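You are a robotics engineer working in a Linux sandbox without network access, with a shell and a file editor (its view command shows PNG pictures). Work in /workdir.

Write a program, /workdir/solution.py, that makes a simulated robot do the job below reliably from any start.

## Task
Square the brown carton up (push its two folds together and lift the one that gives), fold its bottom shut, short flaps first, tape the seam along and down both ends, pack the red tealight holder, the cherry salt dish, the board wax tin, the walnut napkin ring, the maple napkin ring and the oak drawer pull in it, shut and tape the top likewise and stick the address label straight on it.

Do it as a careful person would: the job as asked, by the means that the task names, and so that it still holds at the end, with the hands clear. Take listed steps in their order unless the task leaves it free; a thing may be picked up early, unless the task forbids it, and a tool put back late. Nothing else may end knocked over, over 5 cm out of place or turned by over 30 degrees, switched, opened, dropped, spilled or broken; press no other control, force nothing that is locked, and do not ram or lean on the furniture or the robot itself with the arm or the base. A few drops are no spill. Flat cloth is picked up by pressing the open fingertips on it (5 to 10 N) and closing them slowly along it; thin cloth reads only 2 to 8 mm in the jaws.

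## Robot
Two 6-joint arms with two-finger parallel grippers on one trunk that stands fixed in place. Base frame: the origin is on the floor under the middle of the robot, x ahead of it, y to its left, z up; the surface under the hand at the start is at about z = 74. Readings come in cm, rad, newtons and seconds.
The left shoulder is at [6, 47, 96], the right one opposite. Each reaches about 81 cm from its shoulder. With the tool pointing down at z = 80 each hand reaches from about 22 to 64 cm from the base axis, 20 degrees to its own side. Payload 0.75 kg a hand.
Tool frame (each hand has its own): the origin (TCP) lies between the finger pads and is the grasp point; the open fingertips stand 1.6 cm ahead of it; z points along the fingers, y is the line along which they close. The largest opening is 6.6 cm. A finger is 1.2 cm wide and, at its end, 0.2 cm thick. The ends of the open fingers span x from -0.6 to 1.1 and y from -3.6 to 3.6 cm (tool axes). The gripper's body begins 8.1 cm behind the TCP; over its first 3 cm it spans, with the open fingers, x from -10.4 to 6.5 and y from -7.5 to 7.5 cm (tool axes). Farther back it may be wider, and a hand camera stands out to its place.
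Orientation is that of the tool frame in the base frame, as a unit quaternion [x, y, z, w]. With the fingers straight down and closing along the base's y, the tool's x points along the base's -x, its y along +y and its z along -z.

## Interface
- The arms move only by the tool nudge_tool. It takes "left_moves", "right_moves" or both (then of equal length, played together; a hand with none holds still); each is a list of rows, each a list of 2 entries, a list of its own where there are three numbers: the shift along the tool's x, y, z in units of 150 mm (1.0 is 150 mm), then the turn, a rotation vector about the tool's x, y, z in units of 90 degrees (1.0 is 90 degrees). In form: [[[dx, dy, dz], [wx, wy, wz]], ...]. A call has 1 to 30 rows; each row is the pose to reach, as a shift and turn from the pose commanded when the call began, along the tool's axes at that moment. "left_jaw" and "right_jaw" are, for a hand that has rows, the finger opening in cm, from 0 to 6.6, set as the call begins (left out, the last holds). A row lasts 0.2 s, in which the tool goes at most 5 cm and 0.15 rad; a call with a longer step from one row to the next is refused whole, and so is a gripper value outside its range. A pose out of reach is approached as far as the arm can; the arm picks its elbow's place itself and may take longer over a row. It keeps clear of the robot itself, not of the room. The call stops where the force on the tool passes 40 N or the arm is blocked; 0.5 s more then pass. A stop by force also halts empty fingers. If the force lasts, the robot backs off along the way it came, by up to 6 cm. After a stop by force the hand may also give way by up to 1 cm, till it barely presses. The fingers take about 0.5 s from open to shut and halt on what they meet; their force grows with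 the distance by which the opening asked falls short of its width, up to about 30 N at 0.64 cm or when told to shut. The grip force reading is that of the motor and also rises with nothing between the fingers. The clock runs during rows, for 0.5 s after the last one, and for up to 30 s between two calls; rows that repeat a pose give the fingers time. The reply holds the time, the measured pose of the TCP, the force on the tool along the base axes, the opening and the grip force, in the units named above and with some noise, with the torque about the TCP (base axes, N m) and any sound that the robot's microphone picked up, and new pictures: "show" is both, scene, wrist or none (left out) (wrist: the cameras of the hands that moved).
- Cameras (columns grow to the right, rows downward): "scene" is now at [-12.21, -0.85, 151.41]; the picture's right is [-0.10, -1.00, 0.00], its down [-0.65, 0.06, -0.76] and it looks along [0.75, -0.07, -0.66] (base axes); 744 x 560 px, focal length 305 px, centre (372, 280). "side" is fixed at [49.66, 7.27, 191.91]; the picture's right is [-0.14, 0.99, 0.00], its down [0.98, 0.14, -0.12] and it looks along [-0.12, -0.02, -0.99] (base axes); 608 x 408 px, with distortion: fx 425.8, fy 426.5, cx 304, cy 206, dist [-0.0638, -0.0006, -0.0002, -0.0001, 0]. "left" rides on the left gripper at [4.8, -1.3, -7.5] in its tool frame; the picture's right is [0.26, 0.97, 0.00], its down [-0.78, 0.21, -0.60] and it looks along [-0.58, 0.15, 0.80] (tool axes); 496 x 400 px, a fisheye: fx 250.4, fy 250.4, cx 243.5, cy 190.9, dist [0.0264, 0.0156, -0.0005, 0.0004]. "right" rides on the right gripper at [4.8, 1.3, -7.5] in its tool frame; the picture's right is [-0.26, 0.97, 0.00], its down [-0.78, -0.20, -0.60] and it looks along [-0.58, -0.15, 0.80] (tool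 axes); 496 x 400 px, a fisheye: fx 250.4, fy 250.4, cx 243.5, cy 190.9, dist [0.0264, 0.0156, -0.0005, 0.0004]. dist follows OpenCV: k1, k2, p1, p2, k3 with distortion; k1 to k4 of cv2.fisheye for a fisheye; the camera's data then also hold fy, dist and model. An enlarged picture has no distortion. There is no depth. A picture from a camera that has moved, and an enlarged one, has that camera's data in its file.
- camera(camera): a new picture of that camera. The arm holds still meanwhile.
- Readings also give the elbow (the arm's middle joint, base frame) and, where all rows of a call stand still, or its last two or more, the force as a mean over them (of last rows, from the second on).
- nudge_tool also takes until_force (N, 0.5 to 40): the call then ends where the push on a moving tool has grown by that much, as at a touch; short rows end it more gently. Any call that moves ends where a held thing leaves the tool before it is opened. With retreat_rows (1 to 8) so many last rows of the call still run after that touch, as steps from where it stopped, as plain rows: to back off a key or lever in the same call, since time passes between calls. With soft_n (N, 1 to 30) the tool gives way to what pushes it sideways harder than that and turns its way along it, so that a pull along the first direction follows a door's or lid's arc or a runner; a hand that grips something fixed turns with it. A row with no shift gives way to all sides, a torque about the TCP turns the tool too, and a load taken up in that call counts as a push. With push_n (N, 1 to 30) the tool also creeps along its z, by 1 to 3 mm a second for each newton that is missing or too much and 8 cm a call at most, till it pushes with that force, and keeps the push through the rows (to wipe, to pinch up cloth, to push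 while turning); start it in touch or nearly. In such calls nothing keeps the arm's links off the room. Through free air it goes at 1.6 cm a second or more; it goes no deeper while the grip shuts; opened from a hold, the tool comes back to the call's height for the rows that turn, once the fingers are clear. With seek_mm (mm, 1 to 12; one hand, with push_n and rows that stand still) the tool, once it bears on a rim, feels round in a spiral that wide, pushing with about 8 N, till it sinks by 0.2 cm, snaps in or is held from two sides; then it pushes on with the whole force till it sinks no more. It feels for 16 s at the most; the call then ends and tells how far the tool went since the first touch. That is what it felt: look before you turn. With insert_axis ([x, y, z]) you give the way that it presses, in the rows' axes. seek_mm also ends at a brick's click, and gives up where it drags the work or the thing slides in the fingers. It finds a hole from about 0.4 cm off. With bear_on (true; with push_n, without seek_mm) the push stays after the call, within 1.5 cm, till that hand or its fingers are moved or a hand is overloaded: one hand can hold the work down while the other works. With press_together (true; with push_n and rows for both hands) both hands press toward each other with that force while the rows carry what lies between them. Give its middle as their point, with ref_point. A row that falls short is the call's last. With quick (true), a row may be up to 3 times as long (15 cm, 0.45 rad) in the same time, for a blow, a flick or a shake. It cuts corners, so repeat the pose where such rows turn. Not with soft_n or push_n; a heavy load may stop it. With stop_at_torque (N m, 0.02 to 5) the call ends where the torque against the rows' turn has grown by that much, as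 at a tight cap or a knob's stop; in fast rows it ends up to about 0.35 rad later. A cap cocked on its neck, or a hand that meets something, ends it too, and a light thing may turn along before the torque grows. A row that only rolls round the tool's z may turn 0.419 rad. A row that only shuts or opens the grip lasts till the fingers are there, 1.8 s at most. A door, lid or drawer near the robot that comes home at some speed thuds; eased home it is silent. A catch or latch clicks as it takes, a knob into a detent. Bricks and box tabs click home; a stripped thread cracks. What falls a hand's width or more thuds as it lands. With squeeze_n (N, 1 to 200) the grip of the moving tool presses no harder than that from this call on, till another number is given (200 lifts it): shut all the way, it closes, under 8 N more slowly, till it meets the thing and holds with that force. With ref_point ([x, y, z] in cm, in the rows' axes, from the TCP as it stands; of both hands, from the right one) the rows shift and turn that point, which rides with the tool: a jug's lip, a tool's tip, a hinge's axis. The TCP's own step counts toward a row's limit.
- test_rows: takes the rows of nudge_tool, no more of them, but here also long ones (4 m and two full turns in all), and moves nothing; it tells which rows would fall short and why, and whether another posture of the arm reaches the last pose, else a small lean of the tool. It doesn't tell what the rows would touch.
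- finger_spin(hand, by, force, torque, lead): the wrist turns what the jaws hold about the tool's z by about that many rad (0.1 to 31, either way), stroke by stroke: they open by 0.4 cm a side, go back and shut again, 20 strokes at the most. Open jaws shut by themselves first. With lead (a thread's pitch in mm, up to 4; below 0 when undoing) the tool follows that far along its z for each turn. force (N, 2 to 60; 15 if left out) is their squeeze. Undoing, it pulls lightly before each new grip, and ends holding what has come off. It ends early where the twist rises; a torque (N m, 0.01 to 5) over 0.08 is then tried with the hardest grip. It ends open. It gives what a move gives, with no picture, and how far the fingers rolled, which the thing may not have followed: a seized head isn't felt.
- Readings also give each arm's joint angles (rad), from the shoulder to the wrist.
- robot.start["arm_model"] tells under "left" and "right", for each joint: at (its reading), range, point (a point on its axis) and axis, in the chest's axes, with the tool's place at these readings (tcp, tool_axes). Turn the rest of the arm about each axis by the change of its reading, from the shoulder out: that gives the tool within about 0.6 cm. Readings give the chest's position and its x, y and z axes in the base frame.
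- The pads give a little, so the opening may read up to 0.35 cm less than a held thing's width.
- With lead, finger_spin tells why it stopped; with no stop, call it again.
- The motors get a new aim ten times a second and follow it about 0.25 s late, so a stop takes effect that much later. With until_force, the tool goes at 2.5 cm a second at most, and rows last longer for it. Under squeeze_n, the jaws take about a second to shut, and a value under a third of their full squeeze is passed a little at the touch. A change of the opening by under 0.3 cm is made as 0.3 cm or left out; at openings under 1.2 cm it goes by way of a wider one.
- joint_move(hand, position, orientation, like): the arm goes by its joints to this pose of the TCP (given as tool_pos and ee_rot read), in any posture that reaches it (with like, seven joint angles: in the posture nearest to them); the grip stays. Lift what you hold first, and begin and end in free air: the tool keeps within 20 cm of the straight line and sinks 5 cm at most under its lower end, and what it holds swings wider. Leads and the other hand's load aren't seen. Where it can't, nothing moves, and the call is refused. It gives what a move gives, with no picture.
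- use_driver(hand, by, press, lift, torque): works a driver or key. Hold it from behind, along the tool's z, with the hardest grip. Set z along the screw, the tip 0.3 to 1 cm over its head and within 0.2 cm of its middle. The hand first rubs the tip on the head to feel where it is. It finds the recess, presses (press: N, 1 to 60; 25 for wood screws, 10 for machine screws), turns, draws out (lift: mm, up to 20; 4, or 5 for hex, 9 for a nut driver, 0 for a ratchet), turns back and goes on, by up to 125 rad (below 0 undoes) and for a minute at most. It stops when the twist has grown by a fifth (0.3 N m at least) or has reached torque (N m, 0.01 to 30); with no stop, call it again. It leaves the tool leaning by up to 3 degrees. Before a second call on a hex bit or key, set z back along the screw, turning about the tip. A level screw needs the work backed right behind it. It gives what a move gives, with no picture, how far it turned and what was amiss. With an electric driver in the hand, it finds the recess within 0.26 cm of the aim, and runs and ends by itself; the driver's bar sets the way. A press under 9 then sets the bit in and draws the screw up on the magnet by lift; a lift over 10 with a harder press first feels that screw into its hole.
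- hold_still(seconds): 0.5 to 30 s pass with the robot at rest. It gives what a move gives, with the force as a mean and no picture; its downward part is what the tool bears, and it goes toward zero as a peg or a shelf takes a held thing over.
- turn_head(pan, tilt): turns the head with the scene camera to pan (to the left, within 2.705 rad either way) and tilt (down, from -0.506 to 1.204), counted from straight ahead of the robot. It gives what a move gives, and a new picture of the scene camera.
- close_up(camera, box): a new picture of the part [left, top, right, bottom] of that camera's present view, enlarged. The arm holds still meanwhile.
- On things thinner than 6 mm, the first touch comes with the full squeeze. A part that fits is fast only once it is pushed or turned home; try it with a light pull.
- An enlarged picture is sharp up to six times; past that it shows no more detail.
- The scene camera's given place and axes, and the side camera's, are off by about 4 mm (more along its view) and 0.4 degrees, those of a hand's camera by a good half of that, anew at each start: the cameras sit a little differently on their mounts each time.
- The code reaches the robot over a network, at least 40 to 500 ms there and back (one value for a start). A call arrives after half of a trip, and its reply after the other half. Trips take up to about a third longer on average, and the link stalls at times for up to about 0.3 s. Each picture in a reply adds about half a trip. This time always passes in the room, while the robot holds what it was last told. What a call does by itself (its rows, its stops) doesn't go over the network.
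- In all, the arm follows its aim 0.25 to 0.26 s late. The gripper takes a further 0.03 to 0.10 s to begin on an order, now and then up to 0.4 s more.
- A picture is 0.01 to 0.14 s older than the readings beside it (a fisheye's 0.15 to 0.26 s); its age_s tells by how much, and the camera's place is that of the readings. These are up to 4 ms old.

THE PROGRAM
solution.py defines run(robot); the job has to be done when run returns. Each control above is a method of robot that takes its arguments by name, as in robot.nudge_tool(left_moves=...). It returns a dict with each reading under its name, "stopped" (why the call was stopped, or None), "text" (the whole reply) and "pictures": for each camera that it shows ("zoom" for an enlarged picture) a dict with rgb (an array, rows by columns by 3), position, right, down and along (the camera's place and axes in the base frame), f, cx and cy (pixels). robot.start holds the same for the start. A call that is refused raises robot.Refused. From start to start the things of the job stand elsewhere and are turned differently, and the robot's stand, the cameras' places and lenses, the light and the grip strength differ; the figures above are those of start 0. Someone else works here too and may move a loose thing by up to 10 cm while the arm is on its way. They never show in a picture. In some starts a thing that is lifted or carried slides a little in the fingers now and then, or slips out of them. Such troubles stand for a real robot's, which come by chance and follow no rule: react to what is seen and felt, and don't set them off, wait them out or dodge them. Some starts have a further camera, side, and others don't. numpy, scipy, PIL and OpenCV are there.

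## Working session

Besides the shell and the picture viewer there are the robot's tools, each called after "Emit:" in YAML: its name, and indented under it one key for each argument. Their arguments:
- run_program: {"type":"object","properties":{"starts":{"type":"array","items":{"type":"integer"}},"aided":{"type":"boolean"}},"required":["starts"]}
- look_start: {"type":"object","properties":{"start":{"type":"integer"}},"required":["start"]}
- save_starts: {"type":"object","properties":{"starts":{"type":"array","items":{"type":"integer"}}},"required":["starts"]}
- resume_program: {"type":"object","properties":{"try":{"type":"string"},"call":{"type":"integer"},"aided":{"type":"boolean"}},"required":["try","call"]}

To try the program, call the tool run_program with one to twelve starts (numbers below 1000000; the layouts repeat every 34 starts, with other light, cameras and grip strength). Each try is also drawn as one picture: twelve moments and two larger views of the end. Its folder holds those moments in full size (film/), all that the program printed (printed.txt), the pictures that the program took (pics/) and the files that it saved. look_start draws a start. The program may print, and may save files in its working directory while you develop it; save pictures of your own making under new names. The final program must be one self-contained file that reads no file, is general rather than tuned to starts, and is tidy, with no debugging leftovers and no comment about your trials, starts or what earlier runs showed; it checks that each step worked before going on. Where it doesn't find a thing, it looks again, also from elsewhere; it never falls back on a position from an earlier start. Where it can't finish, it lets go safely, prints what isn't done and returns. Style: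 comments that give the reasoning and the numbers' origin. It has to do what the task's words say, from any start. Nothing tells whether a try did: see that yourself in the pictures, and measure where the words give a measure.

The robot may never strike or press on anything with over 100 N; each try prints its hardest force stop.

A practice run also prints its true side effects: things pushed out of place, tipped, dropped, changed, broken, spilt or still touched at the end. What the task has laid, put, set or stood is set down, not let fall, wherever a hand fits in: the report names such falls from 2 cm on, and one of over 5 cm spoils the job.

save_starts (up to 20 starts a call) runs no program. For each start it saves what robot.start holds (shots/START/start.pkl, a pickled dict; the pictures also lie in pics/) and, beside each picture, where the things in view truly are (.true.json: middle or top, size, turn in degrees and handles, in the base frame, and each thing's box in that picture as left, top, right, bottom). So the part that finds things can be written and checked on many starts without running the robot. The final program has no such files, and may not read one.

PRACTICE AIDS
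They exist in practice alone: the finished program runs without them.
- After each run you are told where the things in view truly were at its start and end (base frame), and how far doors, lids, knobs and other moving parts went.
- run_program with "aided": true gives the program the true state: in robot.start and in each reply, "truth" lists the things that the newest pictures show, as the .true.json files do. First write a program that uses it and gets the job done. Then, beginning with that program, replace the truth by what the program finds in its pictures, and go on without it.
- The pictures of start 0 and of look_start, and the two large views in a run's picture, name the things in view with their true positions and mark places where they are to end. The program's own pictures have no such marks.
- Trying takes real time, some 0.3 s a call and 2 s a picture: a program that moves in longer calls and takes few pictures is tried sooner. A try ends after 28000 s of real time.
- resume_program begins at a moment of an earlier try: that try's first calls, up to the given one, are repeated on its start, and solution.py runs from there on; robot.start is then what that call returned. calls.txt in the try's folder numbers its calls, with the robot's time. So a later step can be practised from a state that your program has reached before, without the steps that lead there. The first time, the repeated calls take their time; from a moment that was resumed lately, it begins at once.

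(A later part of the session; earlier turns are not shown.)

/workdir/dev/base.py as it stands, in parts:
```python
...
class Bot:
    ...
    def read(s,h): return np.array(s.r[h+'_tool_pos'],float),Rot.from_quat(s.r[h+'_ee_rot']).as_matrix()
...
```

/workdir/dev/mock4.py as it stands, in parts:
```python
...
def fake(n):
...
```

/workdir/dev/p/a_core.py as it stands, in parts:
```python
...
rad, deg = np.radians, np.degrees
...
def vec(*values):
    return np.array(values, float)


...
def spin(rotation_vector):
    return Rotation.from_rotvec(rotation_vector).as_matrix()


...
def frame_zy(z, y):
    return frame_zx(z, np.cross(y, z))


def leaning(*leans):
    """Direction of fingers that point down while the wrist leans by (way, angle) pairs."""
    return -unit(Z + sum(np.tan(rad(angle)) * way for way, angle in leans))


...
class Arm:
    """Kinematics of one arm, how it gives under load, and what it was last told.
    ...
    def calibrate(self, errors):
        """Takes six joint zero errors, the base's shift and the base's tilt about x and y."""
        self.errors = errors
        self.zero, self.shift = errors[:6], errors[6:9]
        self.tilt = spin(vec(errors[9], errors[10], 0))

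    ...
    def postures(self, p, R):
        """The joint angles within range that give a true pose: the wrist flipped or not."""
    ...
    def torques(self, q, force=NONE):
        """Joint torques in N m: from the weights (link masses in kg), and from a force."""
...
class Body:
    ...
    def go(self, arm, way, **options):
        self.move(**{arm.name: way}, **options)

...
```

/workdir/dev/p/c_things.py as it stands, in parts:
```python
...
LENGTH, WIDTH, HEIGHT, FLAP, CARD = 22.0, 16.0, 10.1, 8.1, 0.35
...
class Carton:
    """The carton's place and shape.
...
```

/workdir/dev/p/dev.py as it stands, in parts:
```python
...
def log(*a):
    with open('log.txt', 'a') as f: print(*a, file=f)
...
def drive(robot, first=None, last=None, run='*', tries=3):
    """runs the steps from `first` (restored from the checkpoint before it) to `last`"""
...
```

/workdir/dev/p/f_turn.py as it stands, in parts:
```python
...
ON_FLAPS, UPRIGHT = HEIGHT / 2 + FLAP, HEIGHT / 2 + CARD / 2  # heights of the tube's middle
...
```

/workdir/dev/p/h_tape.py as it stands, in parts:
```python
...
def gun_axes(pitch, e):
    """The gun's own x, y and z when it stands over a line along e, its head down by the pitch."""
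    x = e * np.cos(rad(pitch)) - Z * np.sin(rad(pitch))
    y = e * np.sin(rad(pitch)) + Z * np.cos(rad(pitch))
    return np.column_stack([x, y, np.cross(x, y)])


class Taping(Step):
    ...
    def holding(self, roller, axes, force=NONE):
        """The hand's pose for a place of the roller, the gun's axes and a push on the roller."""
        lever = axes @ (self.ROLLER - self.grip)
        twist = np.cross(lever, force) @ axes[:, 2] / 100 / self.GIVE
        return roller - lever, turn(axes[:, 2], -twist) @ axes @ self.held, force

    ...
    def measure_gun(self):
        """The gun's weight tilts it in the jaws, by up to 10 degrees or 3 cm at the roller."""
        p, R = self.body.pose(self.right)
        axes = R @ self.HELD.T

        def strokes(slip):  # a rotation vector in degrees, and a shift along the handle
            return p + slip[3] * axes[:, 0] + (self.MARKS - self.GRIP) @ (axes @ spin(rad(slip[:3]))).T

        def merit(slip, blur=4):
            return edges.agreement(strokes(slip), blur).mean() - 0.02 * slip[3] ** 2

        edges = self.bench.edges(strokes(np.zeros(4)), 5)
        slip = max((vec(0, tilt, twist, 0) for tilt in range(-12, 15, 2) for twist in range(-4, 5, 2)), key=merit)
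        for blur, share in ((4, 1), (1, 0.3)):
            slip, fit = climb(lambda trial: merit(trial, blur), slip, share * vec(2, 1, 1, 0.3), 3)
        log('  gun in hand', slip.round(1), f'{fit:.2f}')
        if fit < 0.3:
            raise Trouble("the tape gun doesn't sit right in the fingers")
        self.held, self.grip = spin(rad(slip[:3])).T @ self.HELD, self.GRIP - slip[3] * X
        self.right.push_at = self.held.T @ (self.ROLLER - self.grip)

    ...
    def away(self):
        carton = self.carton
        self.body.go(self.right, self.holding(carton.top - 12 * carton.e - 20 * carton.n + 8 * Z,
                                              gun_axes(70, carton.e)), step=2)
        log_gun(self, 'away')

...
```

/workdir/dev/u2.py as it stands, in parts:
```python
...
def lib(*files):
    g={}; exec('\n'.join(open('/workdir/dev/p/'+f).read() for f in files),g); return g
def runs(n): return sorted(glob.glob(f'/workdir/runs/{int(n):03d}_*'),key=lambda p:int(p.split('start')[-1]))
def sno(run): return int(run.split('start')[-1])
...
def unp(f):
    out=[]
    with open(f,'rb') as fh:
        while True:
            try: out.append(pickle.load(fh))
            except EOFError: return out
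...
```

```bash
cd /workdir; f(){ awk '/== stand/{p=1} p' runs/079_start$1/log.txt | grep -v "short\|long (\|spot\|flap\|above\|held:" | sed -E 's/ +f[0-9na]+ b[0-9na]+ C/ C/' | cut -c1-170 | head -$2; }; echo "### 15"; f 15 24; echo "### 22"; f 22 36; echo "### 12"; f 12 24
```

```text
### 15
== stand at call 100
  [114] seen 35.8,0.9,-24.5,87.2 [ 0 88  0 88] fit 0.54 | C 36.1,0.9,13.1 y-26 t90 w89 b l88 r92 f-1 b-2
  [125] seen 35.4,1.0,-26.5,90.0 [90 90 90 90] fit 0.56 | C 35.8,1.2,13.1 y-26 t90 w89 b l90 r92 f90 b90
  gun [ 45.1 -38.2   3. ] [  1   0 -16]
  [131] gun gripped: r lag -0.1,0.1,0.1 w 2.18 | C 35.8,1.2,13.1 y-26 t90 w89
  [134] gun slid [ 46.1 -38.2 -13. ] [42.5, -37.7, 76.9]: r lag -0.2,-0.2,0.1 w 4.99 | C 35.8,1.2,13.1 y-26 t90 w89
  [139] gun gripped: r lag -0.1,-0.0,0.2 w 2.18 | C 35.8,1.2,13.1 y-26 t90 w89
  [141] stands: roller 37.0,-30.2,-8.5 rigid 38.0,-33.5,-8.8 p69 lean 15 lag 0.0,0.0,0.4 w 2.18 C 35.8,1.2,13.1 y-26 
  gun in hand [0.1 9.8 4.8 0.1] 0.52
  [144] (14.1, -5.0, 92, 0, 0): roller 12.7,-0.6,-4.5 rigid 14.1,-0.7,-5.2 p97 lean -1 lag 0.1,-0.3,-0.3 w 2.18 C 35.8,1.2,13.1 y-26 
  [145] (12.6, -5.0, 103, 0, 0): roller 12.7,-0.5,-4.2 rigid 13.7,-0.5,-5.1 p105 lean -0 lag 0.6,-0.6,0.1 w 2.18 C 35.8,1.2,13.1 y-26 
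  [146] (12.6, -5.0, 103, 7, 0): roller 12.5,-0.8,-4.4 rigid 8.7,-0.1,-2.4 p104 lean -2 lag 0.2,-0.1,0.3 w 2.83 rip C 35.8,1.2,13.1 y-26 
  [147] (12.6, -1.3, 103, 7, 0): roller 12.6,-1.8,-1.6 rigid 8.6,-0.6,0.4 p104 lean -4 lag 0.1,-0.2,-0.6 w 2.83 C 35.8,1.2,13.1 y-26 
  [148] (8.3, 2.6, 90, 0, 0): roller 6.6,1.4,2.0 rigid 7.9,-0.5,2.2 p95 lean 5 lag 0.0,-0.0,-0.5 w 2.18 rip C 35.8,1.2,13.1 y-26 
  [149] (8.3, 1.35, 90, 0, 8): roller 7.2,1.4,1.6 rigid 9.0,-0.3,1.6 p93 lean 5 lag 0.0,-0.2,0.3 w 2.18 rip C 35.8,1.2,13.1 y-26 
  [150] (6.5, 1.35, 88, 0, 8): roller 5.9,0.9,1.5 rigid 7.7,-0.7,1.7 p91 lean 5 lag 0.2,-0.6,0.4 w 2.18 rip C 35.8,1.2,13.1 y-26 
  [154] (1.5, 1.35, 83, 0, 8): roller 0.5,1.5,1.5 rigid 2.2,0.0,1.8 p87 lean 4 lag 0.3,-0.4,0.4 w 2.18 rip,rip C 35.6,1.1,13.1 y-26 
  [155] (-4, 1.35, 77, 0, 8): roller -5.5,1.2,1.5 rigid -4.0,-0.2,1.9 p83 lean 4 lag 0.3,-0.5,0.5 w 2.18 rip,rip C 35.6,1.1,13.1 y-26 
  [156] (-9.2, 1.35, 72, 0, 8): roller -11.9,1.4,0.9 rigid -10.4,0.3,1.4 p80 lean 3 lag 0.2,0.1,0.1 w 2.18 rip,rip C 35.6,1.1,13.1 y-26 
  [157] (-14, 2.3, 50, 0, 0): roller -15.6,1.5,1.1 rigid -14.1,0.2,2.5 p56 lean 4 lag 0.0,-0.0,0.1 w 2.21 C 35.6,1.1,13.1 y-26 
  [158] (-12.6, -2, 35, 0, 0): roller -13.7,1.3,-3.5 rigid -12.7,0.1,-1.8 p41 lean 3 lag 0.0,0.0,-0.0 w 2.21 C 35.6,1.1,13.1 y-26 
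  [159] (-12.6, -2, 35, -6, 0): roller -12.7,1.2,-2.5 rigid -10.3,0.7,1.2 p38 lean 1 lag 0.3,0.0,0.5 w 2.39 C 35.6,1.1,13.1 y-26 
  [160] (-12.6, -5, 35, -6, 0): roller -12.6,1.2,-5.6 rigid -10.3,0.8,-2.0 p38 lean 1 lag 0.3,0.0,0.2 w 2.39 C 35.6,1.1,13.1 y-26 
  [161] (-14.6, -4, 45, 0, 0): roller -18.6,0.1,-6.7 rigid -15.0,-0.2,-4.1 p59 lean 1 lag -0.2,0.0,-0.1 w 2.42 snap C 35.6,1.1,13.1 y-26 
### 22
== stand at call 101
  [115] seen 39.1,1.1,-21.9,86.4 [ 0 88  0 88] fit 0.49 | C 39.2,0.5,13.1 y-24 t90 w90 b l90 r90 f-1 b-2
  [126] seen 38.9,1.1,-23.4,90.0 [90 90 90 90] fit 0.52 | C 39.1,0.8,13.1 y-23 t90 w90 b l90 r90 f90 b90
  gun [ 58.8 -28.  348.1] [-2  0  0]
  [132] gun gripped: r lag -0.1,-0.1,-0.0 w 2.16 | C 39.1,0.8,13.1 y-23 t90 w90
  [135] gun slid [ 56.8 -28.  348.1] [53.0, -28.6, 76.9]: r lag 0.0,0.0,0.2 w 4.97 | C 39.1,0.8,13.1 y-23 t90 w90
  [140] gun gripped: r lag 0.1,0.0,0.1 w 2.16 | C 39.1,0.8,13.1 y-23 t90 w90
  [142] stands: roller 38.6,-22.7,-8.6 rigid 38.9,-23.3,-8.9 p67 lean 8 lag -0.0,-0.1,0.3 w 2.16 C 39.1,0.8,13.1 y-23 
  gun in hand [-0.2  3.1  0.9 -0.2] 0.71
  [145] (14.1, -5.0, 92, 0, 0): roller 13.5,-0.2,-4.9 rigid 13.7,0.0,-5.2 p94 lean -0 lag 0.1,-0.1,-0.3 w 2.16 C 39.1,0.8,13.1 y-23 
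  [146] (12.6, -5.0, 103, 0, 0): roller 12.6,-0.2,-4.6 rigid 12.6,0.1,-4.9 p103 lean 0 lag 0.2,-0.3,0.0 w 2.16 C 39.1,0.7,13.1 y-23 
  [147] (12.6, -5.0, 103, 7, 0): roller 12.6,0.1,-4.4 rigid 9.2,0.5,-2.6 p105 lean 1 lag 0.4,-0.4,0.4 w 2.5 rip C 39.0,0.6,13.2 y-23 
  [148] (12.6, -1.3, 103, 7, 0): roller 12.7,-0.4,-1.3 rigid 9.1,-0.0,0.7 p104 lean -0 lag 0.3,-0.5,-0.1 w 2.52 rip C 39.0,0.6,13.2 y-23 
  [149] stopped: stopped in row 7 (right hand): the arm was blocked; the commanded pose is now the measured one
  [151] away: roller -12.6,-17.8,8.9 rigid -12.8,-19.5,9.1 p70 lean 7 lag -0.4,-0.3,1.0 w 2.16 rip,snap C 39.1,0.6,13.1 y-23 
RETRY [156] stopped in row 7 (right hand): the arm was blocked; the commanded pose is now the measured one ['seal', 'run', 'lay_strip', 'roll', 'go']
[156] x | l tip=35.4,2.4,93.0 e=0.0,-0.1,0.4 F=0,1,6 w=6.6 | r tip=48.0,-27.9,90.4 e=-0.3,1.0,1.5 F=1,1,-3 w=4.99
C 39.0,0.6,13.1 y-23 t90 w90 b l89 r90 f85 b85
  [163] seen 38.9,0.9,-23.2,90.0 [52 88 52 88] fit 0.64 | C 39.0,0.6,13.1 y-23 t90 w90 b l89 rnan f53 b53
  [174] seen 39.1,1.1,-23.4,90.0 [90 90 90 90] fit 0.52 | C 39.2,0.8,13.2 y-23 t90 w89 b l90 r90 f90 b90
  gun [ 56.9 -26.8 351.1] [0 0 0]
  [181] gun gripped: r lag 0.1,0.1,-0.0 w 2.16 | C 39.2,0.8,13.2 y-23 t90 w89
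  [183] stands: roller 38.0,-20.6,-8.9 rigid 38.3,-21.3,-9.1 p68 lean 10 lag 0.1,0.2,0.2 w 2.16 rip,snap C 39.2,0.8,13.2 y-23 
  gun in hand [-0.2  3.   1.   0. ] 0.69
  [186] (14.1, -3.3, 92, 0, 0): roller 13.6,-0.0,-3.4 rigid 13.7,0.1,-3.7 p94 lean 0 lag 0.1,0.1,-0.5 w 2.16 C 39.2,0.8,13.2 y-23 
  [187] (12.6, -3.3, 103, 0, 0): roller 12.6,-0.3,-2.9 rigid 12.7,-0.0,-3.3 p104 lean 1 lag 0.2,-0.2,-0.0 w 2.16 C 39.2,0.8,13.2 y-23 
  [188] (12.6, -3.3, 103, 7, 0): roller 12.6,-0.1,-2.8 rigid 9.1,0.5,-0.9 p104 lean 0 lag 0.3,-0.2,0.4 w 2.52 rip C 39.0,0.6,13.2 y-23 
  [189] (12.6, -1.3, 103, 7, 0): roller 12.5,-0.4,-1.2 rigid 9.0,0.2,0.8 p105 lean -1 lag 0.3,-0.3,-0.0 w 2.52 rip C 39.0,0.6,13.3 y-23 
  [190] stopped: stopped in row 6 (right hand): the arm was blocked; the commanded pose is now the measured one
  [191] stopped: stopped in row 10 (right hand): the arm was blocked; the commanded pose is now the measured one
RETRY [193] stopped in row 10 (right hand): the arm was blocked; the commanded pose is now the measured one ['seal', 'run', 'return_gun', 'shift', 'move']
[193] x | l tip=35.2,2.4,92.9 e=-0.1,-0.0,0.1 F=-2,2,3 w=6.6 | r tip=58.8,-6.2,123.3 e=-0.7,-0.1,1.8 F=3,2,0 w=5.04
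C 39.0,0.7,13.1 y-23 t90 w88 b l90 r90 f85 b85
  [198] seen 38.8,1.0,-23.2,90.0 [52 88 52 88] fit 0.63 | C 39.0,0.7,13.1 y-23 t90 w88 b l89 rnan f53 b53
  [209] seen 39.3,1.1,-23.2,90.0 [90 90 90 90] fit 0.50 | C 39.2,0.8,13.1 y-23 t90 w88 b l90 r90 f90 b90
[216] x | l tip=35.2,2.6,92.4 e=-0.0,0.0,0.1 F=-1,2,15 w=6.48 | r tip=24.9,-43.9,102.5 e=-0.1,0.1,0.1 F=2,1,1 w=6.6
### 12
== stand at call 106
  [120] seen 35.6,0.5,-31.5,87.2 [ 0 88  0 88] fit 0.52 | C 36.2,0.6,13.1 y-31 t90 w88 b l96 r96 f0 b0
  [131] seen 35.5,0.9,-31.7,90.0 [90 90 90 90] fit 0.50 | C 36.0,1.0,13.1 y-31 t90 w89 b l90 r90 f90 b90
  gun [ 51.1 -41.2  -0.6] [  0   2 -16]
  [137] gun gripped: r lag 0.1,-0.2,-0.2 w 2.17 | C 36.0,1.0,13.1 y-31 t90 w89
  [140] gun slid [ 51.1 -39.2 -16.6] [47.5, -38.9, 76.9]: r lag -0.0,-0.1,0.1 w 4.96 | C 36.0,1.0,13.1 y-31 t90 w89
  [145] gun gripped: r lag -0.0,-0.1,-0.0 w 2.17 | C 36.0,1.0,13.1 y-31 t90 w89
  [147] stands: roller 44.2,-25.5,-8.4 rigid 44.9,-29.8,-8.9 p69 lean 19 lag 0.1,-0.1,0.2 w 2.17 C 36.0,1.0,13.1 y-31 
  gun in hand [ 0.2 11.8  1.6  0.4] 0.65
  [150] (14.1, -5.0, 92, 0, 0): roller 13.4,-0.2,-4.4 rigid 13.6,-0.5,-5.0 p94 lean 0 lag -0.0,-0.0,-0.2 w 2.17 C 36.0,1.0,13.1 y-31 
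  [151] (12.6, -5.0, 103, 0, 0): roller 12.4,-0.3,-4.1 rigid 12.6,-0.6,-5.0 p105 lean 1 lag 0.2,-0.4,-0.0 w 2.17 C 36.0,1.0,13.1 y-31 
  [152] (12.6, -5.0, 103, 7, 0): roller 12.6,-0.3,-4.4 rigid 8.3,-0.2,-2.6 p104 lean 0 lag 0.1,-0.1,0.1 w 2.67 rip C 36.0,1.0,13.2 y-31 
  [153] (12.6, -1.3, 103, 7, 0): roller 12.5,-0.9,-0.6 rigid 8.3,-0.6,1.2 p104 lean -1 lag 0.1,-0.3,0.2 w 2.67 C 36.0,1.0,13.2 y-31 
  [154] (8.3, 2.6, 90, 0, 0): roller 7.9,1.2,2.4 rigid 7.8,-0.4,2.3 p91 lean 5 lag 0.0,-0.0,-0.4 w 2.17 C 36.0,1.0,13.1 y-31 
  [155] (8.3, 1.35, 90, 0, 8): roller 8.7,0.9,1.5 rigid 8.9,-0.4,1.5 p89 lean 5 lag -0.1,-0.2,0.2 w 2.17 snap,rip C 36.0,1.0,13.1 y-31 
  [156] (6.5, 1.35, 88, 0, 8): roller 7.5,0.7,1.5 rigid 7.7,-0.6,1.5 p86 lean 4 lag 0.3,-0.5,0.2 w 2.17 C 36.0,1.0,13.1 y-31 
  [160] (1.5, 1.35, 83, 0, 8): roller 1.4,1.2,1.5 rigid 1.7,-0.1,1.5 p84 lean 4 lag -0.0,-0.3,0.1 w 2.17 rip,rip,rip C 35.9,0.8,13.1 y-31 
  [161] (-4, 1.35, 77, 0, 8): roller -4.0,1.1,1.5 rigid -4.0,0.1,1.6 p78 lean 3 lag 0.4,-0.2,0.1 w 2.17 rip,rip C 35.9,0.8,13.1 y-31 
  [162] (-9.2, 1.35, 72, 0, 8): roller -9.4,1.0,1.5 rigid -9.3,0.2,1.6 p74 lean 3 lag 0.6,-0.4,0.2 w 2.17 rip,rip C 35.9,0.8,13.1 y-31 
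  [163] (-14, 2.3, 50, 0, 0): roller -14.1,1.1,2.1 rigid -14.1,0.3,2.4 p51 lean 3 lag 0.2,-0.1,0.0 w 2.17 C 35.9,0.8,13.1 y-31 
  [164] (-12.6, -2, 35, 0, 0): roller -12.6,0.6,-4.7 rigid -12.7,-0.0,-4.2 p35 lean 2 lag 0.0,0.3,-2.7 w 2.17 C 35.9,0.8,13.1 y-31 
  [165] (-12.6, -2, 35, -6, 0): roller -12.8,0.3,-2.0 rigid -10.8,0.8,1.1 p36 lean -1 lag 0.0,-0.1,0.4 w 2.41 rip C 35.9,0.8,13.1 y-31 
  [166] (-12.6, -5, 35, -6, 0): roller -12.8,0.2,-5.3 rigid -10.7,1.0,-2.3 p36 lean -1 lag -0.0,-0.0,-0.0 w 2.41 rip C 35.9,0.8,13.1 y-31 
  [167] stopped: stopped in row 7 (right hand): the arm was blocked; the commanded pose is now the measured one
```

```bash
cd /workdir; cat dev/mock4.py; for f in $(ls dev/fronts | sort -n); do echo -n "$f: "; python3 -c "
d=eval(open('/workdir/dev/fronts/$f').read()); print(d['front'],d['back'],d['tape gun'],d['board of goods'],d['address label'])"; done
```

```text
"""kinematic dry run of the whole job: python3 mock4.py [layouts] ; W=x,y,yaw env forces the work place"""
from u2 import *
import traceback,re; from lay2 import allthings
FILES=sorted(f for f in os.listdir('/workdir/dev/p') if f[1]=='_' and f.endswith('.py'))
g=lib(*FILES); globals().update(g)
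for k in set(re.findall(r'\b(log\w*)\(',''.join(open('/workdir/dev/p/'+f).read() for f in FILES)))-{'log1p'}: g[k]=lambda *a,**k:''
class Dev: far=-3.3; seen={'red tape gun':{'centre':0}}
g['Dev']=Dev
SKIP=('hands','reach','rise','fly','run','roll','go','move','plan','shift','jaws','<listcomp>','<genexpr>','press','release','arc','posture','swing')
def where(st): return [f.name for f in st if f.filename=='<string>' and f.name not in SKIP][-1:]
class MB(Body):
    def __init__(s):
        s.left,s.right=s.arms=Arm('left',1),Arm('right',-1); s.heard=[]; s.held=5; s.rec=[]; s.tag=''; s.w={'left':6.6,'right':6.6}; s.calls=0
        for a in s.arms: a.q=a.posture(*park(a),like=np.zeros(6),bend=1); a.aim=park(a)+(NONE,); a.sent=a.chain(a.q)[:2]
    def call(s,c,**k): s.calls+=1; return dict(stopped=None,text='')
    def joints(s,a): return a.q,NONE
    def angles(s,a): return a.q
    def opening(s,a): return max(s.w[a.name],{"tape1":2.17*(a.name=='right'),"tape2":2.17*(a.name=='right'),"home":2.17,"pack":s.held,"stand":.3}.get(s.tag,0))
    def move(s,*a,**k):
        for h in s.w: s.w[h]=k.get(h+'_jaw',s.w[h])
        return Body.move(s,*a,**k)
    def swing(s,arm,*a,**k):
        q0=arm.q; Body.swing(s,arm,*a,**k); tag=s.tag+'.sw_'+''.join(where(traceback.extract_stack())); p0,p1=arm.true_pose(q0)[0],arm.aim[0]; dev=0; low=0
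        for t in np.linspace(0,1,15):
            q=q0+(arm.q-q0)*t; P=arm.true_pose(q); u=unit(p1-p0+1e-6); d=P[0]-p0; dev=max(dev,np.linalg.norm(d-u*np.clip(d@u,0,np.linalg.norm(p1-p0)))); low=max(low,min(p0[2],p1[2])-P[0][2])
            qq=q.copy(); qq[4]=max(abs(q[4]),.3)*np.sign(q[4]+1e-9)
            s.rec.append((tag,{a:((P+(NONE,),qq) if a is arm else (a.aim,a.q))+(s.w[a.name],0) for a in s.arms},[arm],s.bench.carton,s.gone[:]))
        s.swings=getattr(s,'swings',[])+[(tag,round(dev),round(low))]
    def plan(s,ways,*a):
        rows=Body.plan(s,ways,*a); tag=s.tag+'.'+''.join(where(traceback.extract_stack()))
        for r in rows: s.rec.append((tag,{a:(r[a][1:3] if a in r else (a.aim,a.q))+(s.w[a.name],a.torques(r[a][2])[0][1]*(r[a][3][1]<0) if a in r and a.load else 0) for a in s.arms},list(r),s.bench.carton,s.gone[:]))
        return rows
def fake(n):
    T=allthings(n); B=Bench(MB()); B.body.bench=B; B.body.gone=[]; B.front=28 if n in (1,5,8,9) or n>11 else 23.5; B.back=72
    pl=lambda k,off=vec(0,0,0),d=0:np.r_[(vec(*T[k]['centre'])+about_z(rad(T[k]['yaw']))@off)[:2],T[k]['yaw']+d]
    for w in B.goods: w.place=pl(w.name) if w.name in T else vec(99,99,0)
    B.board.place=pl('order board') if 'order board' in T else np.r_[np.mean([w.place[:2] for w in B.goods if w.place[0]<99],axis=0),T['red tealight holder']['yaw']+90]
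    B.label.place=pl('address label',d=90); B.gun.place=pl('red tape gun',vec(3.5,.9,0)) if 'red tape gun' in T else vec(B.label.place[0]-6,B.label.place[1]+20,0)
    if os.path.exists(f'/workdir/dev/fronts/{n}'):
        d=eval(open(f'/workdir/dev/fronts/{n}').read()); B.front,B.back=d['front'],d['back']
        for t in [B.gun,B.board,B.label]+B.goods: t.place=vec(*d[t.name])
    B.carton=Carton(list(pl('brown carton',8*X))+FLAT); B.spot=B.spot_ware=B.hand_view=lambda *a,**k:None; B.see_carton=lambda *a,**k:Edges(None)
    return B
Squaring.feel_table=lambda s:(s.reach(s.fold_poses(s.carton,(.6,1.8),10),left_jaw=0,right_jaw=0),s.hands([s.fold_poses(s.carton,(.6,1.8),.3)]),1)
Squaring.squeeze=lambda s,h:(s.hands([s.fold_poses(s.carton,(0,0),.3)]),1)
_pick=Packing.pick
def pick(s,ware,*a): s.body.held=np.ptp(ware.solid[:,0]); s.body.gone.append(ware); return _pick(s,ware,*a)
Packing.pick=pick
class Edges:
    view=None
    def __init__(s,v): pass
g['Edges']=Edges; Thing.traced=lambda s,*a:(s.place,1); Taping.measure_gun=lambda s:None; Taping.redness=lambda s,v,p:np.ones(3); Folding.short_flaps_down=lambda s:True; Labelling.inspect=lambda s:0
def panel_gap(c,P):
    q=c.panels(); a,b=q[:,1]-q[:,0],q[:,3]-q[:,0]; d=P[:,None]-q[:,0]
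    s=np.clip((d*a).sum(-1)/(a*a).sum(-1),0,1); t=np.clip((d*b).sum(-1)/(b*b).sum(-1),0,1)
    return np.linalg.norm(d-s[...,None]*a-t[...,None]*b,axis=-1).min()-0.17
def report(B,lim=dict(room=0.7,hands=1.4,lim=3,q5=8,deck=1.0,table=1.0,wall=2,tau=-0.5,box=1.5)):
    out={}
    for tag,row,moved,c,gone in B.body.rec:
        P={}
        for a,((p,R,F),q,w,tau) in row.items():
            el,wr=a.chain(q)[2:4]; P[a]=np.r_[p+hand_points(w)@R.T,[el+(wr-el)*t-3*Z for t in np.linspace(0,1,8)]]
            o=out.setdefault(tag,{k:99 for k in lim})
            if a in moved:
                skip=gone+([B.gun] if tag[:4] in('tape','home') and a.name=='right' and 'flaps' not in tag else [])+([B.label] if tag=='label.take' else [])
                new=dict(room=min([t.distance(P[a]).min() for t in [B.gun,B.label]+B.goods if t not in skip]+[(B.back+.5*(P[a][:,2]-74)-P[a][:,0]+99*(P[a][:,1]>25)+99*(P[a][:,1]<-30)).min()]),
                    deck=np.maximum(P[a][:,0]-18,P[a][:,2]-83).min(),table=P[a][16:,2].min()-74,lim=deg(np.minimum(q-a.LOW,a.HIGH-q)).min(),q5=deg(abs(q[4])),wall=P[a][:,1].min()-B.label.place[1]+16,tau=11-tau,
                    box=panel_gap(c,P[a]) if ('retire' in tag or 'sw_' in tag or (tag[:4]=='pack' and (p[2]>90 or 'pick' in tag))) and tag[:5] not in('squar','stand') else 99)
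                for k in new: o[k]=min(o[k],new[k])
        a,b=P.values(); o['hands']=min(o['hands'],np.linalg.norm(a[:,None]-b,axis=2).min())
    return '; '.join(t[:14]+' '+' '.join(f'{k}={v:.1f}' for k,v in o.items() if v<lim[k]) for t,o in out.items() if any(v<lim[k] for k,v in o.items()))
def dry(n,W=None,only=None):
    B=fake(n); e=''; Ws=[]
    wp=Turning.free_place
    def place(s,*u,**k): Ws.append(list(W) if W else wp(s,*u,**k)); return Ws[-1]
    Turning.free_place=place; G=[]; g['log']=lambda *a:G.append(a[2].tolist()) if a[0] in('  gun','  label at') else 0
    for tag,f in steps(B):
        B.body.tag=tag
        try: f()
        except Trouble as t:
            e+=f' !{tag}.{"".join(where(traceback.extract_tb(t.__traceback__)))}: {t}'
            for a in B.body.arms: a.q=a.posture(*park(a),like=np.zeros(6),bend=1); a.aim=park(a)+(NONE,); a.sent=a.chain(a.q)[:2]; a.load=[]
            if tag in('square','stand','over'): break
    Turning.free_place=wp
    return f'{n} {np.array(Ws).ravel().round().astype(int).tolist()} gun{G[:1]} lab{G[-1][1:]} {report(B)}{e}'.replace('. ',' ')
if __name__=='__main__':
    from multiprocessing import Pool
    with Pool(2) as p:
        for r in p.imap(dry,[int(a) for a in sys.argv[1:]] or range(34)): print(r)
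0: 23.0 69.0 [46.9, -26.12, 4.75] [57.05, 39.98, 126.5] [54.85, -46.12, 2.0]
1: 27.75 73.0 [51.27, -26.58, 357.88] [58.27, 36.6, 42.5] [51.07, -45.62, 358.75]
2: 23.25 71.0 [47.07, -27.82, 352.5] [46.27, 34.05, 92.12] [55.95, -48.1, 324.25]
3: 22.5 65.0 [39.7, -28.62, 5.12] [41.55, 36.5, 174.62] [46.2, -47.5, 335.75]
4: 23.0 69.0 [46.43, -26.15, -0.25] [41.8, 42.25, 106.5] [49.48, -41.1, 360.25]
5: 28.25 72.0 [53.93, -26.58, 355.0] [55.18, 35.35, 85.75] [51.67, -45.07, 345.0]
7: 23.5 69.0 [47.58, -27.7, 350.0] [55.35, 34.92, 170.12] [47.6, -45.8, 355.0]
8: 28.25 76.0 [51.5, -22.65, 2.0] [47.48, 39.55, 137.12] [59.75, -42.53, 349.62]
9: 26.75 74.0 [52.6, -29.25, 354.75] [58.4, 39.92, 100.12] [57.77, -47.35, 10.12]
10: 23.25 70.0 [48.07, -29.12, 351.75] [51.55, 34.1, 35.5] [44.5, -47.92, 325.75]
11: 23.0 70.0 [44.88, -26.7, 351.5] [53.98, 35.53, 123.12] [43.07, -50.03, 32.25]
12: 27.75 74.0 [51.2, -41.22, -0.5] [53.23, 29.78, 66.25] [54.2, -56.23, 0.0]
15: 23.0 70.0 [45.3, -38.22, 3.0] [48.95, 26.45, 92.38] [50.12, -61.07, 17.62]
17: 23.5 71.0 [45.62, -21.75, 350.25] [48.63, 40.7, 142.75] [43.08, -42.7, 341.88]
21: 23.25 68.0 [45.68, -37.4, 1.88] [56.73, 23.3, 72.0] [43.15, -56.52, 355.88]
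22: 31.5 76.0 [58.55, -28.0, 348.25] [55.55, 40.05, 101.12] [66.12, -49.33, 11.62]
24: 22.0 65.0 [38.9, -21.88, 353.12] [38.57, 44.48, 137.62] [40.65, -43.68, 10.88]
27: 23.25 70.0 [46.63, -26.15, -0.25] [42.62, 44.28, 80.0] [49.65, -41.1, 360.12]
29: 23.0 54.0 [46.93, -41.57, 348.62] [51.38, 21.05, 4.0] [54.52, -59.23, 352.12]
```

```bash
cd /workdir/dev; cat > /tmp/t20.py <<'E'
import sys; sys.path.insert(0,'/workdir/dev')
from u2 import *
g=lib('a_core.py'); globals().update(g)
for r in runs(79):
    M=unp(r+'/moves.pkl'); out=[]
    for m in M:
        if not m['tag'].startswith('tape') or not m['load']['right'] or not m['rows'] or 'right' not in m['rows'][0]: continue
        a=Arm('right',-1); a.calibrate(m['zero']['right']); a.load=m['load']['right']; a.push_at=vec(0,0,0)
        Q=np.array([x['right'][2] for x in m['rows']]); S=np.array([x['right'][3] for x in m['rows']])
        T=np.array([a.torques(q)[0][1] for q in Q])
        out.append((m['n'],T.max(),(T*(S[:,1]<0)).max(),deg(np.abs(Q[:,4]).min()),deg(np.minimum(Q-a.LOW,a.HIGH-Q).min()),deg(np.abs(np.diff(Q,axis=0)).max()) if len(Q)>1 else 0))
    o=np.array(out); first=o[o[:,0]<o[0,0]+26]
    print(sno(r),'tau',' '.join(f'{int(n)}:{t:.1f}' for n,_,t,*_ in first if t>10),'| q5',' '.join(f'{int(x[0])}:{x[3]:.0f}/{x[5]:.0f}' for x in first if x[3]<20),'| lim',' '.join(f'{int(x[0])}:{x[4]:.0f}' for x in first if x[4]<8))
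E
python3 /tmp/t20.py
```

```text
3 tau 154:10.5 157:11.0 158:10.9 168:11.0 171:11.1 172:10.5 | q5 151:11/15 | lim 
4 tau 131:10.2 134:10.7 135:10.7 145:11.2 148:11.3 149:10.7 | q5 128:12/16 | lim 
12 tau 150:10.2 153:10.7 154:10.6 164:11.8 166:12.0 167:11.9 168:11.9 169:10.8 | q5 147:12/17 | lim 
15 tau 144:10.9 148:11.3 149:10.0 158:11.0 161:11.1 162:10.5 | q5 141:12/22 | lim 
17 tau 148:10.2 151:10.7 152:10.6 162:10.9 165:11.0 166:10.4 | q5  | lim 
21 tau 144:10.3 147:10.8 148:10.7 158:10.9 161:11.0 162:10.4 | q5 141:13/20 | lim 
22 tau 145:11.6 149:12.0 150:12.2 151:10.9 154:10.1 | q5  | lim 
24 tau 147:10.4 148:10.3 158:11.2 161:11.3 162:10.7 | q5 141:19/8 | lim 
29 tau 145:10.7 149:11.2 159:10.9 162:11.0 163:10.4 | q5 142:12/16 | lim 
```

```bash
cd /workdir/dev; cat > /tmp/t21.py <<'E'
import sys; sys.path.insert(0,'/workdir/dev')
from mock4 import *
B=fake(0); T=Taping(B); a=B.body.right
def ev(place,spots,tilt,h=ON_FLAPS,slant=30):
    c=Carton(list(place)+[90]*9,h); HELD=frame_zy(leaning((-X,slant)),-Y); T.held=spin(rad(vec(0,tilt,0))).T@HELD
    a.load=[(-0.42*9.81*Z,HELD.T@(T.WEIGHT-T.GRIP))]; a.push_at=T.held.T@(T.ROLLER-T.grip)
    tau=[];ez=[];q5=[];dk=[]
    for along,up,pitch,push,pu in spots:
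        pose=T.holding(c.top+along*c.e+up*Z,gun_axes(pitch,c.e),push*c.e+pu*Z)
        Q=[q for q in a.postures(*pose[:2]) if q[4]>0]
        if not Q: return '   none    '
        q=Q[0]; tau.append(a.torques(q)[0][1]); ez.append(deg(np.minimum(q-a.LOW,a.HIGH-q)).min()); q5.append(deg(q[4]))
    return f'{max(tau):4.1f}/{min(ez):2.0f}/{min(q5):3.0f}'
far=lambda p:[(14.1,-4,p-11,0,0),(12.6,-4,p,0,0),(12.6,-4,p,7,0),(12.6,-1,p,7,0),(12.6,-1,p-3,0,0),(13.1,.5,p-6,0,0),(12.1,2.6,p-8,0,0)]
near=lambda p:[(-14,2.3,p+15,0,0),(-14,-2,p,0,0),(-12.6,-2,p,-6,0),(-12.6,-5,p,-6,0),(-12.6,-5,p,0,0),(-14.6,-4,p+10,0,0)]
for h in (ON_FLAPS,UPRIGHT):
  print('h',h,'   far103(t3,t12)        far110        | near35(t3,t12)          near50')
  for place in [(36,0,-30),(36,-3,-30),(36,-6,-30),(36,-3,-24),(36,4,-30),(39,0,-24),(39,0,-33),(39,-4,-30),(39,-4,-36),(39,-7,-30)]:
    print(str(place).ljust(14),*[ev(place,far(p),t,h) for p in (103,110) for t in (3,12)],'|',*[ev(place,near(p),t,h) for p in (35,50) for t in (3,12)])
E
python3 /tmp/t21.py
```

```text
h 13.149999999999999    far103(t3,t12)        far110        | near35(t3,t12)          near50
(36, 0, -30)   10.4/44/ 37 10.8/39/ 49 10.8/39/ 44 11.2/33/ 55 | 11.1/31/ 61 11.5/25/ 72 10.4/41/ 50 10.7/36/ 61
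(36, -3, -30)  10.1/47/ 39 10.4/42/ 49 10.5/42/ 45 10.8/37/ 55 | 10.4/37/ 60 10.8/32/ 70  9.6/47/ 49 10.0/42/ 59
(36, -6, -30)   9.8/49/ 41 10.1/45/ 49 10.2/44/ 47 10.5/39/ 56 |  9.7/42/ 59 10.0/37/ 68  8.9/52/ 48  9.3/48/ 57
(36, -3, -24)  10.7/40/ 45 11.1/33/ 55 11.2/34/ 52 11.6/24/ 62 |  9.6/44/ 54  9.9/40/ 63  8.9/53/ 42  9.2/49/ 52
(36, 4, -30)   11.0/40/ 37 11.4/33/ 50 11.3/36/ 42 11.7/27/ 55 | 12.1/21/ 63    none     11.4/32/ 53 11.8/24/ 66
(39, 0, -24)   11.8/28/ 48    none     12.3/17/ 55    none     | 10.2/40/ 51 10.6/35/ 61  9.7/48/ 40 10.0/44/ 51
(39, 0, -33)   10.8/42/ 37 11.1/35/ 50 11.1/37/ 44 11.5/29/ 55 | 11.5/27/ 61 11.9/20/ 73 10.8/38/ 51 11.2/32/ 62
(39, -4, -30)  10.6/41/ 42 11.0/35/ 52 11.1/36/ 49 11.5/28/ 59 | 10.1/39/ 56 10.5/35/ 66  9.5/49/ 45  9.8/45/ 55
(39, -4, -36)  10.0/48/ 36 10.3/44/ 47 10.4/43/ 42 10.7/39/ 53 | 10.9/32/ 63 11.4/26/ 73 10.2/42/ 52 10.6/37/ 62
(39, -7, -30)  10.3/43/ 44 10.7/38/ 53 10.8/38/ 51 11.2/31/ 60 |  9.4/44/ 56  9.8/40/ 65  8.7/54/ 44  9.1/50/ 54
h 5.225    far103(t3,t12)        far110        | near35(t3,t12)          near50
(36, 0, -30)   10.6/40/ 29 10.9/37/ 37 11.0/35/ 36 11.2/32/ 44 | 11.3/24/ 56 11.6/19/ 66 10.6/35/ 44 10.9/31/ 53
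(36, -3, -30)  10.3/42/ 31 10.5/40/ 37 10.6/37/ 38 10.9/34/ 45 | 10.6/29/ 55 10.9/25/ 64  9.9/40/ 43 10.2/37/ 51
(36, -6, -30)   9.9/44/ 33 10.2/42/ 39 10.4/39/ 40 10.6/36/ 46 | 10.0/34/ 55 10.3/30/ 63  9.2/45/ 42  9.5/42/ 50
(36, -3, -24)  10.9/36/ 37 11.1/33/ 43 11.3/31/ 45 11.6/26/ 51 |  9.9/35/ 49 10.2/32/ 58  9.2/46/ 36  9.5/43/ 45
(36, 4, -30)   11.1/37/ 27 11.4/33/ 37 11.4/32/ 34 11.7/28/ 43 | 12.2/15/ 58 12.5/ 7/ 70 11.5/28/ 47 11.8/22/ 57
(39, 0, -24)   11.8/28/ 39 12.1/22/ 47 12.2/21/ 46    none     | 10.5/32/ 46 10.8/28/ 56  9.9/42/ 34 10.2/39/ 43
(39, 0, -33)   10.9/38/ 28 11.2/35/ 37 11.2/33/ 35 11.5/29/ 44 | 11.6/21/ 56 12.0/15/ 67 10.9/32/ 45 11.3/28/ 54
(39, -4, -30)  10.8/38/ 34 11.0/34/ 41 11.2/32/ 41 11.5/28/ 49 | 10.4/32/ 51 10.7/28/ 60  9.7/42/ 39 10.0/39/ 48
(39, -4, -36)  10.2/44/ 28 10.4/41/ 35 10.5/39/ 35 10.8/36/ 42 | 11.1/25/ 58 11.4/20/ 67 10.4/36/ 45 10.7/33/ 54
(39, -7, -30)  10.5/39/ 36 10.8/36/ 42 10.9/34/ 44 11.2/30/ 50 |  9.7/36/ 51 10.0/33/ 59  9.0/47/ 37  9.3/44/ 46
```

```bash
cd /workdir/dev/p; python3 - <<'E'
import re
s=open('h_tape.py').read()
s=s.replace("""        self.held, self.grip = spin(rad(slip[:3])).T @ self.HELD, self.GRIP - slip[3] * X
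""","""        self.held, self.grip = spin(rad(slip[1]) * Y).T @ self.HELD, self.GRIP - slip[3] * X
""")
open('h_tape.py','w').write(s)
E
cat > x5.py <<'E'
TRIALS = [(110, 7, 0), (110, 4, 0), (103, 4, 0), (110, 5.5, -1.5), (110, 5.5, 2.2), (99, 5.5, 0)]
def lay_strip(self):
    carton, body = self.carton, self.body
    wall = LENGTH / 2 + CARD + 1.25
    body.go(self.right, [self.holding(carton.top + along * carton.e + aside * carton.n + 4 * Z, gun_axes(pitch, carton.e))
                         for along, aside, pitch in ((16, -16, 75), (17, -4, 87))], step=2.5, twist=0.06)
    self.measure_gun()
    def roll(*spots, off=0, **k):
        self.aside = off; self.roll(*spots, **k)
    for p, F, off in TRIALS:
        log('TRIAL', p, F, off)
        roll((17, 3, 88, 0, 0), (wall + 1.5, -5, p - 11, 0, 0), (wall, -5, p, 0, 0), step=2, off=off)
        roll((wall, -5, p, F, 0), off=off)
        for z in (-3.2, -1.3): roll((wall, z, p, F, 0), off=off)
        roll((wall, -1.3, p - 3, 0, 0), (wall + 2, 1, 95, 0, 0), (17, 9, 80, 0, 0), step=1.5, off=off)
    self.away()
Taping.lay_strip = lay_strip
Taping.inspect = lambda s: None
def run(robot): drive(robot, 'tape1', 'tape1', '079', tries=1)
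E
./mk [a-w]_*.py dev.py x5.py; grep "== stand" /workdir/runs/079_start{4,24,29}/log.txt
```

```text
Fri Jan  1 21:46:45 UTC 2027
/workdir/runs/079_start4/log.txt:== stand at call 94
/workdir/runs/079_start24/log.txt:== stand at call 100
/workdir/runs/079_start29/log.txt:== stand at call 100
```

Emit:
resume_program:
  try: "079_start4"
  call: 94
  aided: true

```text
start 4: the program ran to its end; ended at 323 s after 53 calls; force stops 0; side effects: carton back bottom is still touched; carton front bottom is still touched; picture: runs/080_start4/film.png
truly, at the start (base frame, cm): red tealight holder middle [35.0, 35.7, 76.9], turned 107.0 degrees; brown carton inside top [40.0, 14.5, 82.3], turned -106.0 degrees; cherry salt dish middle [49.2, 49.1, 76.7], turned 107.0 degrees; board wax tin middle [32.5, 44.2, 76.3], turned 107.0 degrees; walnut napkin ring middle [51.7, 40.7, 76.7], turned 107.0 degrees; maple napkin ring middle [40.8, 46.6, 76.7], turned 107.0 degrees; oak drawer pull middle [43.3, 38.2, 76.9], turned 107.0 degrees; address label middle [49.7, -41.0, 81.5], turned -90.0 degrees; brown carton back bottom flap middle [31.1, 0.4, 75.1], turned to 0.0 degrees (shut 90.0, open 0.0); brown carton back wall middle [39.9, -2.1, 75.1], turned to 178.0 degrees (shut 90.0, open 0.0); brown carton front bottom flap middle [35.5, 15.8, 74.2], turned to 0.0 degrees (shut 90.0, open 0.0); brown carton back top flap middle [48.7, -4.6, 75.1], turned to 0.0 degrees (shut 90.0, open 0.0); brown carton left bottom flap middle [36.6, 18.6, 74.8], turned to 0.0 degrees (shut 90.0, open 0.0); brown carton left wall middle [45.1, 16.2, 74.8], turned to 2.0 degrees (shut 90.0, open 0.0); order board middle [42.1, 42.4, 74.6], turned 107.0 degrees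; brown carton front top flap middle [53.0, 10.8, 74.2], turned to 0.0 degrees (shut 90.0, open 0.0)
truly, at the end (base frame, cm): brown carton middle [33.1, -6.4, 87.1], turned -22.0 degrees; red tealight holder middle [35.0, 35.7, 76.9], turned 107.0 degrees; brown carton inside top [36.2, 1.1, 91.6], turned -22.0 degrees; cherry salt dish middle [49.2, 49.1, 76.7], turned 107.0 degrees; board wax tin middle [32.5, 44.2, 76.3], turned 107.0 degrees; walnut napkin ring middle [51.7, 40.7, 76.7], turned 107.0 degrees; maple napkin ring middle [40.8, 46.6, 76.7], turned 107.0 degrees; oak drawer pull middle [43.3, 38.2, 76.9], turned 107.0 degrees; address label middle [49.7, -41.0, 81.5], turned -90.0 degrees; brown carton left bottom flap middle [29.5, 4.0, 91.9], turned to 89.5 degrees (shut 90.0, open 0.0); brown carton back bottom flap middle [37.5, 5.1, 92.6], turned to 85.2 degrees (shut 90.0, open 0.0); brown carton front bottom flap middle [34.6, -2.7, 92.6], turned to 84.7 degrees (shut 90.0, open 0.0); brown carton left wall middle [25.7, 5.5, 87.1], turned to 90.9 degrees (shut 90.0, open 0.0); brown carton right bottom flap middle [42.6, -1.6, 91.9], turned to 89.5 degrees (shut 90.0, open 0.0); brown carton back wall middle [39.1, 8.8, 87.1], turned to 89.1 degrees (shut 90.0, open 0.0); red tape gun middle [44.0, -26.3, 76.9], turned 2.0 degrees
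truly, parts that move: brown carton back bottom flap turns from 90 (shut) to 0 (open) degrees: 0 at the start, -4.9 to 90.3 on the way, 85.2 at the end; brown carton back wall turns from 90 (shut) to 0 (open) degrees: 178 at the start, 45 to 178 on the way, 89.1 at the end; brown carton front bottom flap turns from 90 (shut) to 0 (open) degrees: 0 at the start, -3.1 to 90.3 on the way, 84.7 at the end; brown carton back top flap turns from 90 (shut) to 0 (open) degrees: 0 at the start, 0 to 0.2 on the way, 0.1 at the end; brown carton left bottom flap turns from 90 (shut) to 0 (open) degrees: 0 at the start, 0 to 151.5 on the way, 89.5 at the end; brown carton left wall turns from 90 (shut) to 0 (open) degrees: 2 at the start, 2 to 135 on the way, 90.9 at the end; brown carton front top flap turns from 90 (shut) to 0 (open) degrees: 0 at the start, 0 to 1.3 on the way, 1.3 at the end; brown carton left top flap turns from 90 (shut) to 0 (open) degrees: 0 at the start, 0 to 0 on the way, 0 at the end
```

```bash
cd /workdir; grep -E "TRIAL|roller|in hand" runs/080_start4/log.txt | sed -E 's/ +f[0-9na]+ b[0-9na]+ C/ C/; s/lag [^ ]+ //; s/rigid [^ ]+ //' | cut -c1-130
```

```text
  [128] stands: roller 30.7,-19.9,-8.5 p71 lean 18 w 2.18 C 36.1,1.4,13.1 y-22 
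  gun in hand [-2.7 10.9  6.7  0.7] 0.62
TRIAL 110 7 0
  [131] (12.6, -5, 110, 0, 0): roller 12.4,-0.2,-3.9 p111 lean -1 w 2.18 C 36.2,1.3,13.1 y-22 
  [132] (12.6, -5, 110, 7, 0): roller 12.8,-0.4,-3.9 p109 lean -0 w 2.57 rip C 36.2,1.3,13.1 y-22 
  [133] (12.6, -3.2, 110, 7, 0): roller 12.7,-0.7,-2.3 p109 lean 0 w 2.6 C 36.2,1.3,13.1 y-22 
  [134] (12.6, -1.3, 110, 7, 0): roller 12.7,-0.4,-0.5 p108 lean 2 w 2.61 C 36.2,1.3,13.1 y-22 
  [135] (17, 9, 80, 0, 0): roller 17.1,1.5,9.8 p78 lean 7 w 2.18 snap C 36.2,1.3,13.1 y-22 
TRIAL 110 4 0
  [136] (12.6, -5, 110, 0, 0): roller 12.6,1.2,-4.7 p110 lean 4 w 2.18 C 36.2,1.3,13.1 y-22 
  [137] (12.6, -5, 110, 4, 0): roller 12.4,1.5,-4.4 p110 lean 5 w 2.36 C 36.2,1.3,13.1 y-22 
  [138] (12.6, -3.2, 110, 4, 0): roller 12.5,1.2,-2.6 p109 lean 6 w 2.36 rip C 36.2,1.3,13.1 y-22 
  [139] (12.6, -1.3, 110, 4, 0): roller 12.6,1.0,-2.0 p109 lean 6 w 2.36 C 36.2,1.3,13.1 y-22 
  [142] away: roller -11.7,-18.2,9.0 p69 lean 7 w 2.18 snap C 36.2,1.3,13.1 y-22 
```

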